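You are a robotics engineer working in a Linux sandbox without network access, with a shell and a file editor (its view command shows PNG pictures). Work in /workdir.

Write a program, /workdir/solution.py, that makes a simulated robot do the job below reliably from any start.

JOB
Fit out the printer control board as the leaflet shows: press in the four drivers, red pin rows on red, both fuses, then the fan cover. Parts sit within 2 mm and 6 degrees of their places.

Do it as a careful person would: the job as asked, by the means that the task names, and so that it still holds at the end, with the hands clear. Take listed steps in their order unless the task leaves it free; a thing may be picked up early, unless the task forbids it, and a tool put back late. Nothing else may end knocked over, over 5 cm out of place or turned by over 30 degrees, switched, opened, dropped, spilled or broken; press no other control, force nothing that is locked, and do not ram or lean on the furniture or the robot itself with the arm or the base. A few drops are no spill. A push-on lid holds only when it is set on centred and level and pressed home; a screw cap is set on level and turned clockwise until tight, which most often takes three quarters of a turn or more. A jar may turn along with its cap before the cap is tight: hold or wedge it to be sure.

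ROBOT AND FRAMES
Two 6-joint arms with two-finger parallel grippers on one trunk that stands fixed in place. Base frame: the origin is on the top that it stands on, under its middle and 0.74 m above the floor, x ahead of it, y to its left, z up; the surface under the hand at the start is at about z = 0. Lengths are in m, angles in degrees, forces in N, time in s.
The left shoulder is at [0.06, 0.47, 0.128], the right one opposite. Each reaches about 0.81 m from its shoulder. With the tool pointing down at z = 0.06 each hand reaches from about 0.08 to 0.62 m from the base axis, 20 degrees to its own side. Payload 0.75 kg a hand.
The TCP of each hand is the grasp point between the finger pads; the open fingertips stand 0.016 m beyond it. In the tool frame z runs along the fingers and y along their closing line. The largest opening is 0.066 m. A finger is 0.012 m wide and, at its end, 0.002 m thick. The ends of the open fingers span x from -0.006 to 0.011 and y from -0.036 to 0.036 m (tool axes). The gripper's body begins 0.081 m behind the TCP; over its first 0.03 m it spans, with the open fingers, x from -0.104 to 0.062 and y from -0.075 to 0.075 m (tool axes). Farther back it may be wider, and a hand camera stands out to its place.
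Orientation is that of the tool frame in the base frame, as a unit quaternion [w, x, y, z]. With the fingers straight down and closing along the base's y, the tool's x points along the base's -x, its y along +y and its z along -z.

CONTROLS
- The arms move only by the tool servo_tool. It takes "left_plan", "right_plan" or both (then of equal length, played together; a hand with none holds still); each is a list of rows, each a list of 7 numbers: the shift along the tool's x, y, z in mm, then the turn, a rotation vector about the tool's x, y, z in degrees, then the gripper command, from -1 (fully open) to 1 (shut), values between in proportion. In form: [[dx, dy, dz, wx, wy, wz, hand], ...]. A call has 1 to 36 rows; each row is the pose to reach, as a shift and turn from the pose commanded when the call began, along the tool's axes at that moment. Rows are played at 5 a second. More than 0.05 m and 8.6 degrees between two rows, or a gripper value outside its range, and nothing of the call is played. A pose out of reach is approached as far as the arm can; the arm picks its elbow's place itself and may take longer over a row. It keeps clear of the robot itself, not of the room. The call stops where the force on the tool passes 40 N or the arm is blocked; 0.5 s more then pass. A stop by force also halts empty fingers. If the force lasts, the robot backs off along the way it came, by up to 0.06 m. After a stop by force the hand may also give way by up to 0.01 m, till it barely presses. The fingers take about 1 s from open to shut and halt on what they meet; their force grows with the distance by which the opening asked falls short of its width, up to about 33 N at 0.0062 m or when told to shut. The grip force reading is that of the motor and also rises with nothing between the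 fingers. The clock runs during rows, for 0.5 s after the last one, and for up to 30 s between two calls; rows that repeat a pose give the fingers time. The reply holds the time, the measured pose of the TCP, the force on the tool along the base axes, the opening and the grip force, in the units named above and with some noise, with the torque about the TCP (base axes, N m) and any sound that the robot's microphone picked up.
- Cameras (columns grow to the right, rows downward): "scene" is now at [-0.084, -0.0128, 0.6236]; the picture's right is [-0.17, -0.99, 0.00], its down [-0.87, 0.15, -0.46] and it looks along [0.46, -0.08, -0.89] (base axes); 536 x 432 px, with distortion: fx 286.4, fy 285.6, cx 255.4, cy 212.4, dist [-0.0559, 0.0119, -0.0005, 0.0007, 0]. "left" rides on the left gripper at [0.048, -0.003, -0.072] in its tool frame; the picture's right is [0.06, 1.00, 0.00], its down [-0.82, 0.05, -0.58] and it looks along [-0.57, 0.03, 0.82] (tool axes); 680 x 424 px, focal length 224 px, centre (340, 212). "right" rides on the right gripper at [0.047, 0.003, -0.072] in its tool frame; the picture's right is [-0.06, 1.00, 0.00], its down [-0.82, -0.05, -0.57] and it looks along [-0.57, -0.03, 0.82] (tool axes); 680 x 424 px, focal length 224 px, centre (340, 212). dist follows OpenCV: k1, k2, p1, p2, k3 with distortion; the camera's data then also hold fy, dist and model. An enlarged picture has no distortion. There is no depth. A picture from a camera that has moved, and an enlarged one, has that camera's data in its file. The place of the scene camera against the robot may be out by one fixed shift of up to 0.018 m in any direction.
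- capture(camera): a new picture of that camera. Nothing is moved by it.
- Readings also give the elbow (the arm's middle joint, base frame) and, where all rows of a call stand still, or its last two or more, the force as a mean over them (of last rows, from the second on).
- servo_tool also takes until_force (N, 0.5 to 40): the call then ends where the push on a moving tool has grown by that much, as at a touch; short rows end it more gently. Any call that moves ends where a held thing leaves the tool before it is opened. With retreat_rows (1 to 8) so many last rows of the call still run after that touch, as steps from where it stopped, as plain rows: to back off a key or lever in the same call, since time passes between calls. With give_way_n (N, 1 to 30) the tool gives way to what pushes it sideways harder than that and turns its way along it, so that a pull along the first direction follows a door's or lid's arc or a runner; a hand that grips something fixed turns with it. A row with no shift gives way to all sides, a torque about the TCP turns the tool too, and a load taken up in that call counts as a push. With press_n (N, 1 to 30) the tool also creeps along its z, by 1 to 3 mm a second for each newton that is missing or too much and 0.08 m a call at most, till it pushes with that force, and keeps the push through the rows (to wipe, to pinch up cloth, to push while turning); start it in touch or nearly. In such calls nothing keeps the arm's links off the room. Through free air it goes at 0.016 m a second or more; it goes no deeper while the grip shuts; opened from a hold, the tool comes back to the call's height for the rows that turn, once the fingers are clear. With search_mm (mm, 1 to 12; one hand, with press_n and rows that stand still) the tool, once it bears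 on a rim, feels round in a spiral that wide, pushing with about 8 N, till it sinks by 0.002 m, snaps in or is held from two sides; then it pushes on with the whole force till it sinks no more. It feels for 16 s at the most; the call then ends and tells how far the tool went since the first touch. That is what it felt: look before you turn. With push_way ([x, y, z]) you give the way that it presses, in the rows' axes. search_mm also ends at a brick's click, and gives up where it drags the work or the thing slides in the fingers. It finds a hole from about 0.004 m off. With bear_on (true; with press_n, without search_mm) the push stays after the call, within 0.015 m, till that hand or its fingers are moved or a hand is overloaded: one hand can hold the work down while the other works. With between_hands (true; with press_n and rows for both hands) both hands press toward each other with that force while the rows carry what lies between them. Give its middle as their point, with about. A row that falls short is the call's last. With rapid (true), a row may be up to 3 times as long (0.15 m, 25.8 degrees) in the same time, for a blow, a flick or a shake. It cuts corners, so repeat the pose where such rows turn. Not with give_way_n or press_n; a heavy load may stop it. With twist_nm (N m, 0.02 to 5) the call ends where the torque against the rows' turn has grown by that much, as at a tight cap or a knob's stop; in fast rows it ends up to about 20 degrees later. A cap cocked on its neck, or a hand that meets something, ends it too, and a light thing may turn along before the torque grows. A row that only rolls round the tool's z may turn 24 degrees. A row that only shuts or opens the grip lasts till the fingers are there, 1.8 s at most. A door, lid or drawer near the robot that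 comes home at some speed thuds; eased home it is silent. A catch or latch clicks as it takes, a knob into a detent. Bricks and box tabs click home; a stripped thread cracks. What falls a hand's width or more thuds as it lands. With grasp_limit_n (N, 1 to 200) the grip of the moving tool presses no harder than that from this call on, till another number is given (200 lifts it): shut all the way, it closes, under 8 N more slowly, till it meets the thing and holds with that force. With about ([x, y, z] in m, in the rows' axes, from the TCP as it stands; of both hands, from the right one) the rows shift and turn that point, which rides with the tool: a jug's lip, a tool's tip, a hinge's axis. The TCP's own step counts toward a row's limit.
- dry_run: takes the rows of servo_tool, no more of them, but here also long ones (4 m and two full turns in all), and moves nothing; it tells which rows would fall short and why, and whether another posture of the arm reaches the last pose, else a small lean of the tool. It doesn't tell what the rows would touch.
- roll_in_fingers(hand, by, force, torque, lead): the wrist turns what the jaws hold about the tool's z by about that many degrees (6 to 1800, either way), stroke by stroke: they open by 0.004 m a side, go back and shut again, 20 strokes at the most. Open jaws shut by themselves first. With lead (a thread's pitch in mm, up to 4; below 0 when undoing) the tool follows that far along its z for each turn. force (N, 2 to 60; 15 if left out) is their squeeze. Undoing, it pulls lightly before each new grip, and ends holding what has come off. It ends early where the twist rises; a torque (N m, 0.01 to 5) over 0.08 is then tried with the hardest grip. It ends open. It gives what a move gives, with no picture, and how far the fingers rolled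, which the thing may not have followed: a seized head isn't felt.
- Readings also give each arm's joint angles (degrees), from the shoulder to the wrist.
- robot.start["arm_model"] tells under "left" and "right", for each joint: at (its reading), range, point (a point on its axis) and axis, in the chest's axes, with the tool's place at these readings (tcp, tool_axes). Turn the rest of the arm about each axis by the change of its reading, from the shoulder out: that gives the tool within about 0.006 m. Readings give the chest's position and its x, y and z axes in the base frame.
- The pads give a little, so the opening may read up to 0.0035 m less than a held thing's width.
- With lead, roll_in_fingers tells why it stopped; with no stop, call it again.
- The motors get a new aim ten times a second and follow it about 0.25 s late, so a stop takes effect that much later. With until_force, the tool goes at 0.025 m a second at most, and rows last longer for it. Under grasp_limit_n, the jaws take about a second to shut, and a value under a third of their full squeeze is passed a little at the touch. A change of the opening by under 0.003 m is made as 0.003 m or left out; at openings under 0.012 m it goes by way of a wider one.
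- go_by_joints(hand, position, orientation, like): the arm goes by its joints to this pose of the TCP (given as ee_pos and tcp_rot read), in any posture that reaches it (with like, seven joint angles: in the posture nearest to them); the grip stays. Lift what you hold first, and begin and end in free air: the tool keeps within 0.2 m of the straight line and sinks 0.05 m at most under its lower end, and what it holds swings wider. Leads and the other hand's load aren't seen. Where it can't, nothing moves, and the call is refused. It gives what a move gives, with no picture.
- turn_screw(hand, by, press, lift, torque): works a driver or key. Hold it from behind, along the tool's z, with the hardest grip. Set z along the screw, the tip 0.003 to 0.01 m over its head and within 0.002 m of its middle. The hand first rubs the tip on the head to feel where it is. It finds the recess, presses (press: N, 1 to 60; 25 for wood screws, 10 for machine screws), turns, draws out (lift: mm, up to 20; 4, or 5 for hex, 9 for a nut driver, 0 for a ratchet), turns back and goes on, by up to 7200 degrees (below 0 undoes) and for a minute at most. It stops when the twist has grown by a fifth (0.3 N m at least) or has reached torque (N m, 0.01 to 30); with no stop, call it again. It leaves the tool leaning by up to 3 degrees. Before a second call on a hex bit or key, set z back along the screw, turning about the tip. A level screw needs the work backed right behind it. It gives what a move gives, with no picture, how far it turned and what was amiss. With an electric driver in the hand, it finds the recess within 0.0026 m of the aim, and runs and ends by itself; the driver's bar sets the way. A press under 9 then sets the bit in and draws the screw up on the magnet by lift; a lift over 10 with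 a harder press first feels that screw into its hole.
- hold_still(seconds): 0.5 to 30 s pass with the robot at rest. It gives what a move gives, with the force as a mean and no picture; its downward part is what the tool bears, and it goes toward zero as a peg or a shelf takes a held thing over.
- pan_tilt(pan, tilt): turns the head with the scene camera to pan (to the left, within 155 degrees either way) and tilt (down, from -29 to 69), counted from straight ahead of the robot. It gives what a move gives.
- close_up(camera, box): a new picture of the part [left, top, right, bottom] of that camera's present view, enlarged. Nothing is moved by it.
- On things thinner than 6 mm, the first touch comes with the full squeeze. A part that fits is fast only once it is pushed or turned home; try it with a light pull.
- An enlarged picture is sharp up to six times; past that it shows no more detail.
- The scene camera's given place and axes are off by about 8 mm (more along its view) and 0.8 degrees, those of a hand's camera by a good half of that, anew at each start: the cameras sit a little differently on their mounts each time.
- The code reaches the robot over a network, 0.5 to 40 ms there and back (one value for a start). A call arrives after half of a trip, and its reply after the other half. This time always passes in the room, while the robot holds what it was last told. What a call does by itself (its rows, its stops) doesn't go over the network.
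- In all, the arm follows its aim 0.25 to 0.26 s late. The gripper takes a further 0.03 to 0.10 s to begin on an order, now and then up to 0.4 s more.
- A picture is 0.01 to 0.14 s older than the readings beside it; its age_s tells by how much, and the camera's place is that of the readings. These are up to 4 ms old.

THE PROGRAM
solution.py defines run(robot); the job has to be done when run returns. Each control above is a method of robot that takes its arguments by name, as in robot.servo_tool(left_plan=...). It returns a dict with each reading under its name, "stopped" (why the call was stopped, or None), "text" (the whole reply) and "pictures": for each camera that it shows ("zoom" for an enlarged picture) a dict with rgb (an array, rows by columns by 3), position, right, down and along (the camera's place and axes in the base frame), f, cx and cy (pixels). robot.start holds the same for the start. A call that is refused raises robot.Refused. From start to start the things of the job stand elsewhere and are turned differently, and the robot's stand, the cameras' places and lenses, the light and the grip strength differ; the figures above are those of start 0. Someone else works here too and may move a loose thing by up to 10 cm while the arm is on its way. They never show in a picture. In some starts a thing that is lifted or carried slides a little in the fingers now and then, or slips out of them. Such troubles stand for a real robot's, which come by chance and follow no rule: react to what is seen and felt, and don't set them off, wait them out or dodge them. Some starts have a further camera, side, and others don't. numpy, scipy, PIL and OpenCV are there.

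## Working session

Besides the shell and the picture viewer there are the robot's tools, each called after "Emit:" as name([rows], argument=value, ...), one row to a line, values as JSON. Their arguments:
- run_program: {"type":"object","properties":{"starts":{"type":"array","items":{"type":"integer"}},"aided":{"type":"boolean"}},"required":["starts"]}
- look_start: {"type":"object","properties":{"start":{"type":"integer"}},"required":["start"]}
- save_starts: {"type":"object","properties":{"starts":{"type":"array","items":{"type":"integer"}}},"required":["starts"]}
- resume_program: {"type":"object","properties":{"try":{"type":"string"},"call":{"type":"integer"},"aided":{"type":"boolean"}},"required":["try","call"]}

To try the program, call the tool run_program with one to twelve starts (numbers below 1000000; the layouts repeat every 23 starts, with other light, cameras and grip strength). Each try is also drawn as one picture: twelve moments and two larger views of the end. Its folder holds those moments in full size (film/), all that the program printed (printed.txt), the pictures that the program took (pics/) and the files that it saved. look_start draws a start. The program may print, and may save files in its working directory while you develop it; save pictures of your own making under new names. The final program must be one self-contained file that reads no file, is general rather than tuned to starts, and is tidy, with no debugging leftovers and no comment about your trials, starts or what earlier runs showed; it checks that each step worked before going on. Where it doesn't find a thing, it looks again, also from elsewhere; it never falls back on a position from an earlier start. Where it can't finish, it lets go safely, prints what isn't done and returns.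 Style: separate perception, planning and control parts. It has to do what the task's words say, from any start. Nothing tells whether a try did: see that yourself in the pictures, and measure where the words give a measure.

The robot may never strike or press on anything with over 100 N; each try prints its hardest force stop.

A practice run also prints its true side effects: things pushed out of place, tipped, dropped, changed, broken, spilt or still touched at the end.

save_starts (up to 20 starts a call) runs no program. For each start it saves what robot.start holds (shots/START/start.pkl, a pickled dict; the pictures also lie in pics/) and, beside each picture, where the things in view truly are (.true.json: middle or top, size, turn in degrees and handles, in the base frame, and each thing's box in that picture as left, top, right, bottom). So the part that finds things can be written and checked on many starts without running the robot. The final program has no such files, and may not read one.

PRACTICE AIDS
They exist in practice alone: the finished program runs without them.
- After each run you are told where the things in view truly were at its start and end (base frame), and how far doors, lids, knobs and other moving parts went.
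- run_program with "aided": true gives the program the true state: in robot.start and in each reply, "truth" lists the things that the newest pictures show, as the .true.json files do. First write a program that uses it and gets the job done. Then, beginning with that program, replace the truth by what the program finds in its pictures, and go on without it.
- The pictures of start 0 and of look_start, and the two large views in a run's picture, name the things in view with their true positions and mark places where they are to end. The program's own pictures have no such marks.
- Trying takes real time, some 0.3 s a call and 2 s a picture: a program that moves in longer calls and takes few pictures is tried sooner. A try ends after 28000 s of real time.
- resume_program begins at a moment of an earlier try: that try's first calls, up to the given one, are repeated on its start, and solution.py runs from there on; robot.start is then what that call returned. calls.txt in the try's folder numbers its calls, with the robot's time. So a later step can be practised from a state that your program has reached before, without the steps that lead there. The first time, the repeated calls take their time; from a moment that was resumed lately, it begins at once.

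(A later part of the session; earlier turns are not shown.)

```bash
cd /workdir && cat src/h_control.py
```

```text
# ======================================================================================
# Control: moves of a soft arm with friction in its joints
# ======================================================================================

def quaternion(frame):
    return np.roll(Rotation.from_matrix(frame[:3, :3]).as_quat(), 1).tolist()


class Arm:
    """One arm and its gripper. Poses are true ones: the joint readings with their calibrated offsets."""

    STIFFNESS = np.array([43.0, 265.0, 227.0, 14.0, 37.0, 10.0])      # N m per radian
    JITTER = np.radians([0.06, 0.10, 0.15, 0.09, 0.15, 0.13])         # scatter of a joint after a move
    SHOULDER = np.array([0, 1, 0, 0, 0, 0])
    WIDEST = 66 * MM

    def __init__(self, robot, side):
        self.robot, self.side = robot, side
        self.outward = 1 if side == "left" else -1
        self.kinematics = Kinematics(robot.start["arm_model"][side], np.array(robot.start["chest position"]))
        self.offsets = np.zeros(6)
        self.bias = np.zeros((2, 6))
        self.elbow_room = 0.075       # how far outward of the shoulder the upper arm may lean
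        self.command = -1.0
        self.aim = None
        self.stops = []               # tool poses at which it was stopped
        self.misses = []              # tool poses of the grasps that have failed in this step
        self.snaps = 0                # how often a part was heard to snap home
        self.take(robot.start)

    def take(self, reply):
        """Keeps the readings of a reply."""
        self.reply = reply
        self.snaps += "snap" in (reply.get("heard") or "")
        w, x, y, z = reply[self.side + "_tcp_rot"]
        self.read_tool = pose(Rotation.from_quat([x, y, z, w]).as_matrix(), reply[self.side + "_ee_pos"])
        self.q = self.kinematics.refine(self.kinematics.from_reading(reply[self.side + "_joint angles"]),
                                        self.read_tool)
        self.opening = reply[self.side + "_opening"]
        self.force = np.array(reply[self.side + "_wrist_force"])

    @property
    def tool(self):
        return self.kinematics.forward(self.q + self.offsets)

    def overhang(self, q):
        """How much farther outward than is safe the top of the upper arm leans."""
        return self.outward * self.kinematics.upper * np.sin(q[..., 1]) * np.sin(q[..., 0]) - self.elbow_room

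    def reach(self, tools):
        """Joint angles for tool poses and the room (radians) left to the joints' limits and to the wall."""
        q, room = self.kinematics.solve(tools)
        return q - self.offsets, np.minimum(room, 0.1 - 6 * self.overhang(q))

    def joints_for(self, tool):
        q, room = self.kinematics.solve(tool)
        if room < -0.04:
            raise Interrupted("a pose is out of reach")
        return q - self.offsets

    def lag(self, q, directions):
        """How far each joint comes to rest from its aim after moving in a direction (0: at ease, mid-band)."""
        tool, points, axes = self.kinematics.chain(q)
        load = sum(np.sum(np.cross(point - points, -weight * Z) * axes, 1) * (np.arange(6) < joints)
                   for point, weight, joints in ((points[2], 8.6, 2), (points[3], 8.2, 3), (tool[:3, 3], 4.2, 6)))
        middle = np.array([0.02, 0.15, 0.32, -0.02, 0.05, 0.0]) + load * [0, 0.16, 0, 0.5, 0.2, 0]
        half = np.array([0.17, 0.77, 0.50, 0.21, 0.32, 0.16]) + np.abs(load) * [0, 0.06, 0, 0, 0, 0]
        learnt = np.where(directions > 0, self.bias[0], np.where(directions < 0, self.bias[1], self.bias.mean(0)))
        return np.radians(middle - directions * half) + learnt

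    def learn(self, target, directions):
        """Slowly adapts the friction model to joints that came to rest near a target."""
        miss = np.clip(self.q - target, -0.004, 0.004)
        self.bias = np.clip(self.bias + 0.08 * miss * [directions > 0, directions < 0], -0.012, 0.012)

    def synchronise(self):
        """Makes the commanded pose known again. The hand has to be in free air."""
        aim = self.q - self.lag(self.q, np.zeros(6))
        tool = self.kinematics.forward(aim)
        self.take(self.robot.go_by_joints(hand=self.side, position=tool[:3, 3].tolist(), orientation=quaternion(tool),
                                          like=self.kinematics.to_reading(aim)))
        self.aim = aim

    def servo(self, rows):
        """Plays rows. Returns why they were not followed, or None."""
        self.take(self.robot.servo_tool(**{self.side + "_plan": rows}))
        return self.reply["stopped"] or ("out of reach" if "out of reach" in self.reply["text"] else None)

    def play(self, aims):
        """Sends joint aims as rows, with rows put in between where they lie too far apart."""
        if self.aim is None:
            self.synchronise()
        dense = [self.aim]
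        for aim in aims:
            speeds = [self.kinematics.jacobian(q) @ (aim - dense[-1]) for q in np.linspace(dense[-1], aim, 5)]
            distance, angle = np.linalg.norm(np.reshape(speeds, (5, 2, 3)), axis=2).max(0)
            count = int(max(distance / 0.04, angle / 0.13, np.abs(aim - dense[-1]).max() / 0.16)) + 1
            dense += list(np.linspace(dense[-1], aim, count + 1)[1:])
        for first in range(1, len(dense), 36):
            origin = inverse(self.kinematics.forward(self.aim))
            steps = [origin @ self.kinematics.forward(aim) for aim in dense[first:first + 36]]
            stopped = self.servo([[*(step[:3, 3] / MM).tolist(), *np.degrees(rotvec(step)).tolist(), self.command]
                                  for step in steps])
            self.aim = dense[first + len(steps) - 1]
            if stopped:
                self.stops.append(self.tool)
                self.recover()
                raise Interrupted(f"the {self.side} arm stopped: {stopped}")

    def recover(self):
        """After a stop, rises clear of what was touched."""
        up = self.read_tool[2, :3]
        for _ in range(3):
            height = self.read_tool[2, 3]
            self.servo([[*(up * rise).tolist(), 0, 0, 0, self.command] for rise in (10, 20, 35, 50)])
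            if self.read_tool[2, 3] > height + 15 * MM:
                break
        self.aim = None
        self.synchronise()

    def follow(self, targets):
        """Goes through joint targets, with each joint's aim led by its friction."""
        aims, resting, directions = [], self.q, np.zeros(6)
        for target in targets:
            driven = np.abs(target - resting) > 0.7 * self.JITTER
            directions = np.where(driven, np.sign(target - resting), directions)
            if not aims:
                aims.append(resting - self.lag(resting, 0.8 * directions))
            resting = np.where(driven, target, resting)
            aims.append(resting - self.lag(resting, directions))
        self.play(aims + aims[-1:])
        self.learn(resting, directions)

    def line(self, goal, step=8 * MM):
        start = self.tool
        distance, angle = gap(start, goal)
        count = int(max(distance / step, angle / 5)) + 1
        self.follow([self.joints_for(blend(start, goal, (i + 1) / count)) for i in range(count)])

    def swung(self, q, point, height):
        """These joint angles with the shoulder turned so that a point of the tool is at a height."""
        for _ in range(2):
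            spot = apply(self.kinematics.forward(q + self.offsets), point)
            q = q + self.SHOULDER * (spot[2] - height) / np.linalg.norm((spot - self.kinematics.shoulder)[:2])
        return q

    def nudge(self, target, extra=0.0):
        """Drives only the joints whose target differs from their angle; the rest are left at ease."""
        directions = np.sign(target - self.q)
        self.play([target - self.lag(target, directions) + directions * extra])

    def hover(self, goal, point, rise, step=8 * MM):
        """Goes straight to where a swing of the shoulder alone lowers a point of the tool by rise to the goal."""
        q = self.swung(self.joints_for(goal), point, apply(goal, point)[2] + rise)
        self.line(self.kinematics.forward(q + self.offsets), step)

    def line_up(self, goal, point, tolerance, turn_tolerance=0.6, tries=7):
        """From a hover, nudges as few joints as will do until that swing would meet the goal. Returns the miss.

        Every move scatters a little, while a joint that is left at ease stays where it is.
        """
        wanted = apply(goal, point)
        weights = 1 / np.array([tolerance] * 3 + [math.radians(turn_tolerance)] * 3)
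        extra = -0.6 * self.JITTER
        for remaining in range(tries, -1, -1):
            tool, points, axes = self.kinematics.chain(self.swung(self.q, point, wanted[2]) + self.offsets)
            spot = apply(tool, point)
            miss = weights * np.concatenate([wanted - spot, rotvec(goal @ inverse(tool))])
            if max(np.linalg.norm(miss[:3]), np.abs(miss[3:]).max()) < 1 or not remaining:
                return float(np.linalg.norm(wanted - spot))
            jacobian = weights[:, None] * np.vstack([np.cross(axes, spot - points).T, axes.T])
            scatter = np.sum((jacobian * self.JITTER) ** 2, axis=0) * (1 - self.SHOULDER)
            choices = []
            for chosen in list(itertools.product((0, 1), repeat=5))[1:]:
                used = np.insert(chosen, 1, 1)
                change = np.linalg.lstsq(jacobian * used, miss, rcond=1e-6)[0] * used
                choices.append((np.sum((jacobian @ change - miss) ** 2) + 0.4 * scatter @ used, change))
            before = self.q
            target = before + min(choices, key=lambda choice: choice[0])[1] * (1 - self.SHOULDER)
            if apply(self.kinematics.forward(target + self.offsets), point)[2] < wanted[2] + 0.5 * MM:
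                target = self.swung(target, point, wanted[2] + 2 * MM)
            self.nudge(target, extra)
            stuck = np.abs(self.q - before) < 0.4 * np.abs(target - before)
            extra = np.where(stuck, extra + 0.5 * self.JITTER, -0.6 * self.JITTER)

    def height(self, point):
        return apply(self.tool, point)[2]

    def feel_down(self, point, height, step=2 * MM, patience=1.0):
        """Sinks a point, with the shoulder alone, till it is at a height or is held up by more than friction."""
        q, level = self.q, self.height(point)
        radius = np.linalg.norm((apply(self.tool, point) - self.kinematics.shoulder)[:2])
        slack, margin = 0.005 * radius, patience * max(0.0055 * radius, 2.2 * MM)
        while height + 0.4 * MM < (before := self.height(point)) < level + slack + margin:
            level -= np.clip(before - height, 1 * MM, max(step, 0.004 * radius))
            target = self.swung(q, point, level)
            self.play([target - self.lag(target, self.SHOULDER)])
            if before - self.height(point) > 0.7 * step:
                slack = max(self.height(point) - level, 0.002 * radius)

    def relax(self):
        """Puts each joint's aim where the joint neither creeps nor is easily jogged."""
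        self.play([self.q - self.lag(self.q, np.zeros(6))])

    def grip(self, opening):
        """Opens the fingers to a width; 0 shuts them with the full squeeze."""
        self.relax()
        self.command = float(np.clip(1 - 2 * opening / self.WIDEST, -1, 1))
        self.play([self.aim, self.aim])

    def lean(self, q, point, force, rows=1):
        """Aims so that, resting at q, a point of the tool bears down with a force."""
        tool, points, axes = self.kinematics.chain(q + self.offsets)
        torques = np.cross(axes, apply(tool, point) - points) @ (-force * Z)
        aim = q + torques / self.STIFFNESS - self.lag(q, np.clip(torques / self.STIFFNESS / 0.004, -1, 1))
        self.play(list(np.linspace(self.aim, aim, rows + 1)[1:]))
```

```bash
cd /workdir && cat src/f_planning.py
```

```text
# ======================================================================================
# Planning: grasps, the moves that bring a part to its seat, and ways through the air
# ======================================================================================

# The hand in the tool frame (mm): a finger's sections as z, x range and thickness, and points on the gripper's body
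FINGER = np.array([(16, -2.5, 9.4, 2), (8, -6, 11, 4), (-24, -8, 18, 17.5), (-78, -14, 25, 24)])
BODY = np.array([point for xs, ys, zs in (
    ((-20, 5, 30), range(-75, 76, 15), (-81, -106)),                    # rail
    ((-104, -83, -62, -41), range(-30, 31, 20), (-96, -144)),           # housing
    ((46, 62), (-22, 0, 22), (-70, -98)),                               # camera
    ((-45, 0, 45), (-45, -22, 0, 22, 45), (-130, -165, -200)),          # wrist
) for point in itertools.product(xs, ys, zs)]) * MM
RISE = 45 * MM                                                          # from where a part or a seat is approached
BEST_LEAN = turn(Y, 12)[:, 2]                                           # "down" in the tool frame when seating a part


def finger_points(opening, levels=(16, 12, 8, 3, -3, -10, -17, -24, -40, -58, -78)):
    points = []
    for z in levels:
        low, high, thick = (np.interp(-z, -FINGER[:, 0], FINGER[:, i]) for i in (1, 2, 3))
        points += [(x, side * (opening / MM / 2 + y), z)
                   for x in (low, (low + high) / 2, high) for y in (0, thick) for side in (-1, 1)]
    return np.array(points) * MM


def transform_all(frames, points):
    return points @ np.swapaxes(frames[..., :3, :3], -1, -2) + frames[..., None, :3, 3]


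def clearances(relief, tools, *openings):
    """For tool poses: how high the fingers stay over the things on the table, and the gripper's body over all."""
    fingers = transform_all(tools, np.vstack([finger_points(opening) for opening in openings]))
    body = transform_all(tools, BODY)
    ground = relief.under(fingers, relief.fine)
    return (np.where(ground > 0, fingers[..., 2] - ground, 1.0).min(-1),
            (body[..., 2] - relief.under(body, relief.coarse)).min(-1))


def crowding(arm, tools):
    """How deep, from 0 to 1, tool poses lie in the zones that the robot keeps clear round its base and mast."""
    points = transform_all(tools, np.vstack([BODY[::3], finger_points(40 * MM, (16, -40))[::3]]))
    gaps = [np.linalg.norm(np.maximum(np.abs(points - middle) - half, 0), axis=-1).min(-1) for middle, half in (
        (arm.kinematics.shoulder * [1, 1, 0], (0.08, 0.08, 0.07)), (0 * Z, (0.02, 0.02, 0.06)))]
    return np.clip((50 * MM - np.min(gaps, axis=0)) / (35 * MM), 0, 1)


def posture_costs(arm, relief, tools, *openings):
    """How awkward these tool poses are for an arm: from 0 for easy to infinite."""
    if len(tools) > 3000:
        return np.concatenate([posture_costs(arm, relief, half, *openings) for half in np.array_split(tools, 2)])
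    above = tools.copy()
    above[:, 2, 3] += RISE + 15 * MM
    (q, room), (high_q, high_room) = arm.reach(tools), arm.reach(above)
    room = np.minimum(room, high_room)
    usable = (room > 0.09) & (np.abs(q - high_q).max(1) < 0.9) & (np.abs(q[:, 3]) < 2.0) & (tools[:, 2, 2] < -0.52)
    costs, tools = np.full(len(tools), np.inf), tools[usable]
    fingers, body = clearances(relief, tools, *openings)
    costs[usable] = np.where((body < 3 * MM) | (fingers < -10 * MM), np.inf,
                             np.maximum(1 - body / (15 * MM), 0) ** 2 + np.maximum(-fingers, 0) / (2 * MM)
                             + np.maximum(1 - room[usable] / 0.35, 0) ** 2 + 0.3 * (1 + tools[:, 2, 2])
                             + 3 * crowding(arm, tools) ** 2)
    for shunned in arm.stops + arm.misses:
        costs[usable] += 1.5 * np.exp((tools[:, :3, 2] @ shunned[:3, 2] - 1) / 0.03
                                      - np.sum((tools[:, :2, 3] - shunned[:2, 3]) ** 2, 1) / (40 * MM) ** 2)
    return costs


def seating_costs(grasps):
    """How ill tool poses in a part's frame suit its seating: the camera has to see it from the side, not end-on."""
    up = grasps[:, 2, :3]
    return 6 * (1 + up @ BEST_LEAN) + 9 * np.maximum(up[:, 0], 0)


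def floor_of(model, place):
    """The level plane under a part, in its own frame: normal and offset."""
    return (*place[2, :3], (model.shape.corners @ place[2, :3]).min() + 0.5 * MM)


SEAT_FLOOR = (0.0, 0.0, 1.0, 0.5 * MM)


class Grasps:
    """The ways to pinch a part by one grip: from all round the closing line, either way up."""

    def __init__(self, grip):
        self.grip, self.opening, self.width = grip, grip.opening * MM, grip.width * MM
        closing, first = np.eye(3)[grip.axis], X if grip.axis == 2 else -Z
        self.rotations = np.array([axes_from(side * closing, turn(closing, angle) @ first)
                                   for angle in range(0, 360, 4) for side in (-1, 1)])
        ticks = [[np.mean(extent)] if axis == grip.axis else np.linspace(*extent, 11)
                 for axis, extent in enumerate(grip.box)]
        self.face = MM * np.array(list(itertools.product(*ticks)))
        self.area = np.prod(np.ptp(grip.box, axis=1)) / grip.width

    def covered(self, origins, axes):
        """How much of the face (mm^2) a finger covers, for origins and axes of the tool in the part's frame."""
        local = (self.face - origins[..., None, :]) @ axes / MM
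        behind = 16 - local[..., 2]
        inside = np.minimum(behind, np.minimum(local[..., 0] + 1.5 + 0.15 * behind, 9.4 + 0.2 * behind - local[..., 0]))
        return np.clip(inside + 0.5, 0, 1).mean(-1) * self.area

    def deepest(self, floors):
        """For each way, the tool's pose in the part's frame that covers most of the face and keeps the fingers
        above the floors; with the area (mm^2) covered."""
        middle, axes = self.face.mean(0), self.rotations
        sideways = np.linspace(-8, 8, 33)[:, None] * MM
        origins = middle - axes @ TIP + sideways[..., None] * axes[:, :, 0]
        corners = np.einsum("kij,pj->kpi", axes, np.vstack([finger_points(width, (16, 8, 0))
                                                            for width in (self.opening, self.width)]))
        depth = np.full(origins.shape[:2], 7 * MM)
        for *normal, offset in [*floors, (*Z, self.grip.lowest * MM)]:
            slack = origins @ normal + (corners @ normal).min(1) - offset
            depth = np.minimum(depth, slack / np.maximum(-axes[:, :, 2] @ normal, 1e-3))
        origins = origins + depth[..., None] * axes[:, :, 2]
        area = self.covered(origins, axes)
        best, ways = (area * (1 - 12 * np.abs(sideways))).argmax(0), np.arange(len(axes))
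        tools = np.tile(np.eye(4), (len(axes), 1, 1))
        tools[:, :3, :3], tools[:, :3, 3] = axes, origins[best, ways]
        return tools, area[best, ways]


@dataclass
class Move:
    """One arm takes a thing by one way of one grip and sets it down at the end pose, which may be its seat."""
    arm: object
    thing: Thing
    grasps: Grasps
    way: int
    end: np.ndarray
    seating: bool
    cost: float
    held: np.ndarray = None     # the thing's pose in the tool frame, once it is taken
    imprint: Imprint = None
    turned_back: bool = False   # whether putting the thing back has been tried

    @property
    def holding(self):
        return self.arm.command > 0.9 and self.arm.opening > max(self.grasps.width - 5 * MM, 1 * MM)

    @property
    def foot(self):
        """The point of the held thing that meets the seat first, in the tool frame."""
        return apply(self.held, -self.thing.model.lead_in * Z)

    def grasp(self):
        """The tool's pose in the part's frame, for where the part lies now."""
        model = self.thing.model
        floors = [floor_of(model, self.thing.place), SEAT_FLOOR if self.seating else floor_of(model, self.end)]
        return self.grasps.deepest(floors)[0][self.way]


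def free_spots(relief, count):
    """Well spread spots on the table with the most room around them."""
    room = cv2.distanceTransform((relief.heights == 0).astype(np.uint8), cv2.DIST_L2, 3) * MM
    spots = np.array([(x, y, 0) for x in np.arange(0.15, 0.44, 0.01) for y in np.arange(-0.38, 0.26, 0.01)])
    worth = np.minimum(relief.under(spots, room), 0.1)
    chosen = []
    while len(chosen) < count and worth.max() > 28 * MM:
        chosen.append((spots[worth.argmax()], worth.max()))
        worth[np.linalg.norm(spots - chosen[-1][0], axis=1) < 50 * MM] = 0
    return chosen


def stations(thing, relief):
    """Where else a thing can be set down on the way: for each of its landings, its poses and their costs."""
    model, spots, groups = thing.model, free_spots(relief, 16), []
    for rest in model.landings:
        places = np.array([model.resting(rest, yaw, spot) for spot, _ in spots for yaw in range(0, 360, 20)])
        costs = np.repeat([0.2 - 2 * room for _, room in spots], 18)
        if spots:
            clear = relief.under(transform_all(places, model.shape.edge_points[::8]), relief.coarse).max(1) == 0
            changes = (gap(thing.place, place) for place in places)
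            clear &= [distance > 25 * MM or angle > 25 for distance, angle in changes]
            if clear.any():
                groups.append((places[clear], costs[clear]))
    return groups


def lies_free(thing, relief):
    """Whether a thing lies in one of its rests on the bare table, where its pose can be seen beyond doubt."""
    model = thing.model
    return (relief.under(apply(thing.place, model.shape.edge_points), relief.fine).max() == 0
            and angle_between(model.nearest_rest(thing.place)[2], thing.place[2, :3]) < 8
            and thing.corners[:, 2].min() < 3 * MM)


def plan_move(thing, arms, relief, seat=None, shun=None):
    """The first of the cheapest moves that bring a thing to a seat, or None.

    Without a seat the aim is any station; shun then gives the added cost of its poses.
    """
    model = thing.model
    groups = [(thing.place[None], np.zeros(1))] + stations(thing, relief)
    floors = [floor_of(model, places[0]) for places, _ in groups]
    if seat is not None:
        groups.append((np.array([seat @ pose(turn(Z, yaw)) for yaw in (0, 180)[:1 + model.symmetric]]), np.zeros(1)))
        floors.append(SEAT_FLOOR)
    options = []
    for rank, grasps in enumerate(map(Grasps, model.grips)):
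        pairs = {}
        for a, b in itertools.combinations_with_replacement(range(len(groups)), 2):
            tools, area = grasps.deepest([floors[a], floors[b]])
            pairs[a, b] = pairs[b, a] = np.where(area > 7, 1 + rank + 8 / np.maximum(area, 1), np.inf)
            if a == b:
                pairs[a] = tools
        for arm in arms:
            reach = [posture_costs(arm, relief, (places[:, None] @ pairs[a]).reshape(-1, 4, 4), grasps.opening,
                                   *[grasps.width] * (a == 0)).reshape(len(places), -1) + costs[:, None]
                     for a, (places, costs) in enumerate(groups)]
            if seat is not None:
                reach[-1] += seating_costs(pairs[len(groups) - 1])
            options.append((arm, grasps, pairs, reach))
    ends = range(1, len(groups))
    to_go = {b: shun(groups[b][0]) if seat is None else np.full(len(groups[b][0]), 0 if b == ends[-1] else np.inf)
             for b in ends}
    for _ in range(2 if seat is not None else 0):
        for a in ends[:-1]:
            for _, _, pairs, reach in options:
                onward = np.min([pairs[a, b] + (reach[b] + to_go[b][:, None]).min(0) for b in ends], axis=0)
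                to_go[a] = np.minimum(to_go[a], (reach[a] + onward).min(1))
    moves = []
    for (arm, grasps, pairs, reach), b in itertools.product(options, ends):
        seating = seat is not None and b == ends[-1]
        costs = reach[0] + pairs[0, b] + reach[b] + to_go[b][:, None] + 5 * (seating and not lies_free(thing, relief))
        index, way = np.unravel_index(costs.argmin(), costs.shape)
        moves.append(Move(arm, thing, grasps, way, groups[b][0][index], seating, costs.min()))
    best = min(moves, key=lambda move: move.cost, default=None)
    return best if best and np.isfinite(best.cost) else None


def plan_step(scene, arms, model, seat):
    """The next move toward a seat: of a part of this model, or of one that is in the way. None if none helps."""

    def cheapest(after=None):
        """The best move toward the seat as things lie now, or after another move."""
        gone, come = ([after.thing], [Thing(after.thing.model, after.end)]) if after else ([], [])
        moves = [plan_move(thing, arms, scene.relief([thing, *gone], come), seat) for thing in scene.of(model)]
        return min(filter(None, moves), key=lambda move: move.cost, default=None)

    def distance(thing, point):
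        return np.linalg.norm((apply(thing.place, thing.model.shape.edge_points) - point)[:, :2], axis=1).min()

    def aside(thing, points):
        return plan_move(thing, arms, scene.relief([thing]), shun=lambda places: sum(
            4 * np.maximum(1 - np.linalg.norm(places[:, :3, 3] - point, axis=1) / 0.2, 0) for point in points))

    points = [seat[:3, 3]] + [thing.middle for thing in scene.of(model)]
    others = sorted((thing for thing in scene.loose if thing.model is not model and not scene.in_own_seat(thing)),
                    key=lambda thing: min(distance(thing, point) for point in points))
    for thing in others:
        if distance(thing, points[0]) < 30 * MM and thing.corners[:, 2].max() > seat[2, 3]:
            return aside(thing, points)
    move = cheapest()
    for thing in others[:2] if move is None or move.cost > 7 else []:
        clearing = aside(thing, points)
        freed = clearing and cheapest(clearing)
        if freed and (move is None or clearing.cost + freed.cost < move.cost):
            return clearing
    return move


def plan_set_aside(move, relief):
    """The pose on the table in which the thing that a move holds is most easily set down."""
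    places = np.vstack([move.thing.place[None]] + [places for places, _ in stations(move.thing, relief)])
    tools, opening = places @ inverse(move.held), move.grasps.opening
    above_table = transform_all(tools, finger_points(opening))[..., 2].min(1) > -1 * MM
    return places[np.where(above_table, posture_costs(move.arm, relief, tools, opening), np.inf).argmin()]


def plan_press(arms, relief, seat, height, yaw, opening):
    """The best arm and upright tool pose, at a yaw or opposite, with the fingertips at a height over a seat."""
    tools = np.array([seat @ pointing_down([0, 0, height], yaw + half) @ pose(None, -TIP) for half in (0, 180)])
    costs = np.array([posture_costs(arm, relief, tools, opening)
                      + 5 * np.linalg.norm(seat[:3, 3] - arm.kinematics.shoulder) for arm in arms])
    if not np.isfinite(costs.min()):
        raise Interrupted("a seat is out of reach")
    arm, tool = np.unravel_index(costs.argmin(), costs.shape)
    return arms[arm], tools[tool]


def plan_way(arm, relief, goal, carried=None):
    """Joint targets that take the hand through free air to a tool pose, as low as is safe; or None.

    carried are points of a held thing in the tool frame.
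    """
    points = np.vstack([finger_points(max(arm.opening, 0)), BODY] + ([] if carried is None else [carried]))

    def room(q):
        spots = apply(arm.kinematics.forward(q + arm.offsets), points)
        return (spots[:, 2] - relief.under(spots, relief.coarse)).min()

    def crowded(q):
        return crowding(arm, arm.kinematics.forward(q + arm.offsets))

    def free(*corners):
        legs = (np.linspace(a, b, int(np.abs(b - a).max() / 0.04) + 2) for a, b in zip(corners, corners[1:]))
        return all(room(q) > needed and arm.overhang(q) < allowed and crowded(q) < tight for leg in legs for q in leg)

    def exits(tool, q, height, steps):
        vias = (arm.reach(shifted(tool, step + Z * max(height - tool[2, 3], 0))) for step in steps)
        return [via for via, reach in vias if reach > 0.02 and free(q, via)] or [q]

    first, last = arm.q, arm.joints_for(goal)
    needed = min(20 * MM, room(first) - 2 * MM, room(last) - 2 * MM)
    allowed = max(arm.overhang(first), arm.overhang(last), 0) + 8 * MM
    tight = max(crowded(first), crowded(last)) + 0.3
    home = arm.joints_for(pointing_down([0.26, arm.outward * 0.22, 0.22]))
    sidesteps = [0 * X] + [turn(Z, yaw)[:, 0] * length for length in (0.05, 0.12) for yaw in range(0, 360, 45)]
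    heights = (0, 0.08, 0.11, 0.14, 0.18, 0.23)
    for steps, detour, height in itertools.product((sidesteps[:1], sidesteps), ([], [home]), heights):
        for out, back in itertools.product(exits(arm.tool, first, height, steps), exits(goal, last, height, steps)):
            if free(out, *detour, back):
                return [out, *detour, back, last]
    return None
```

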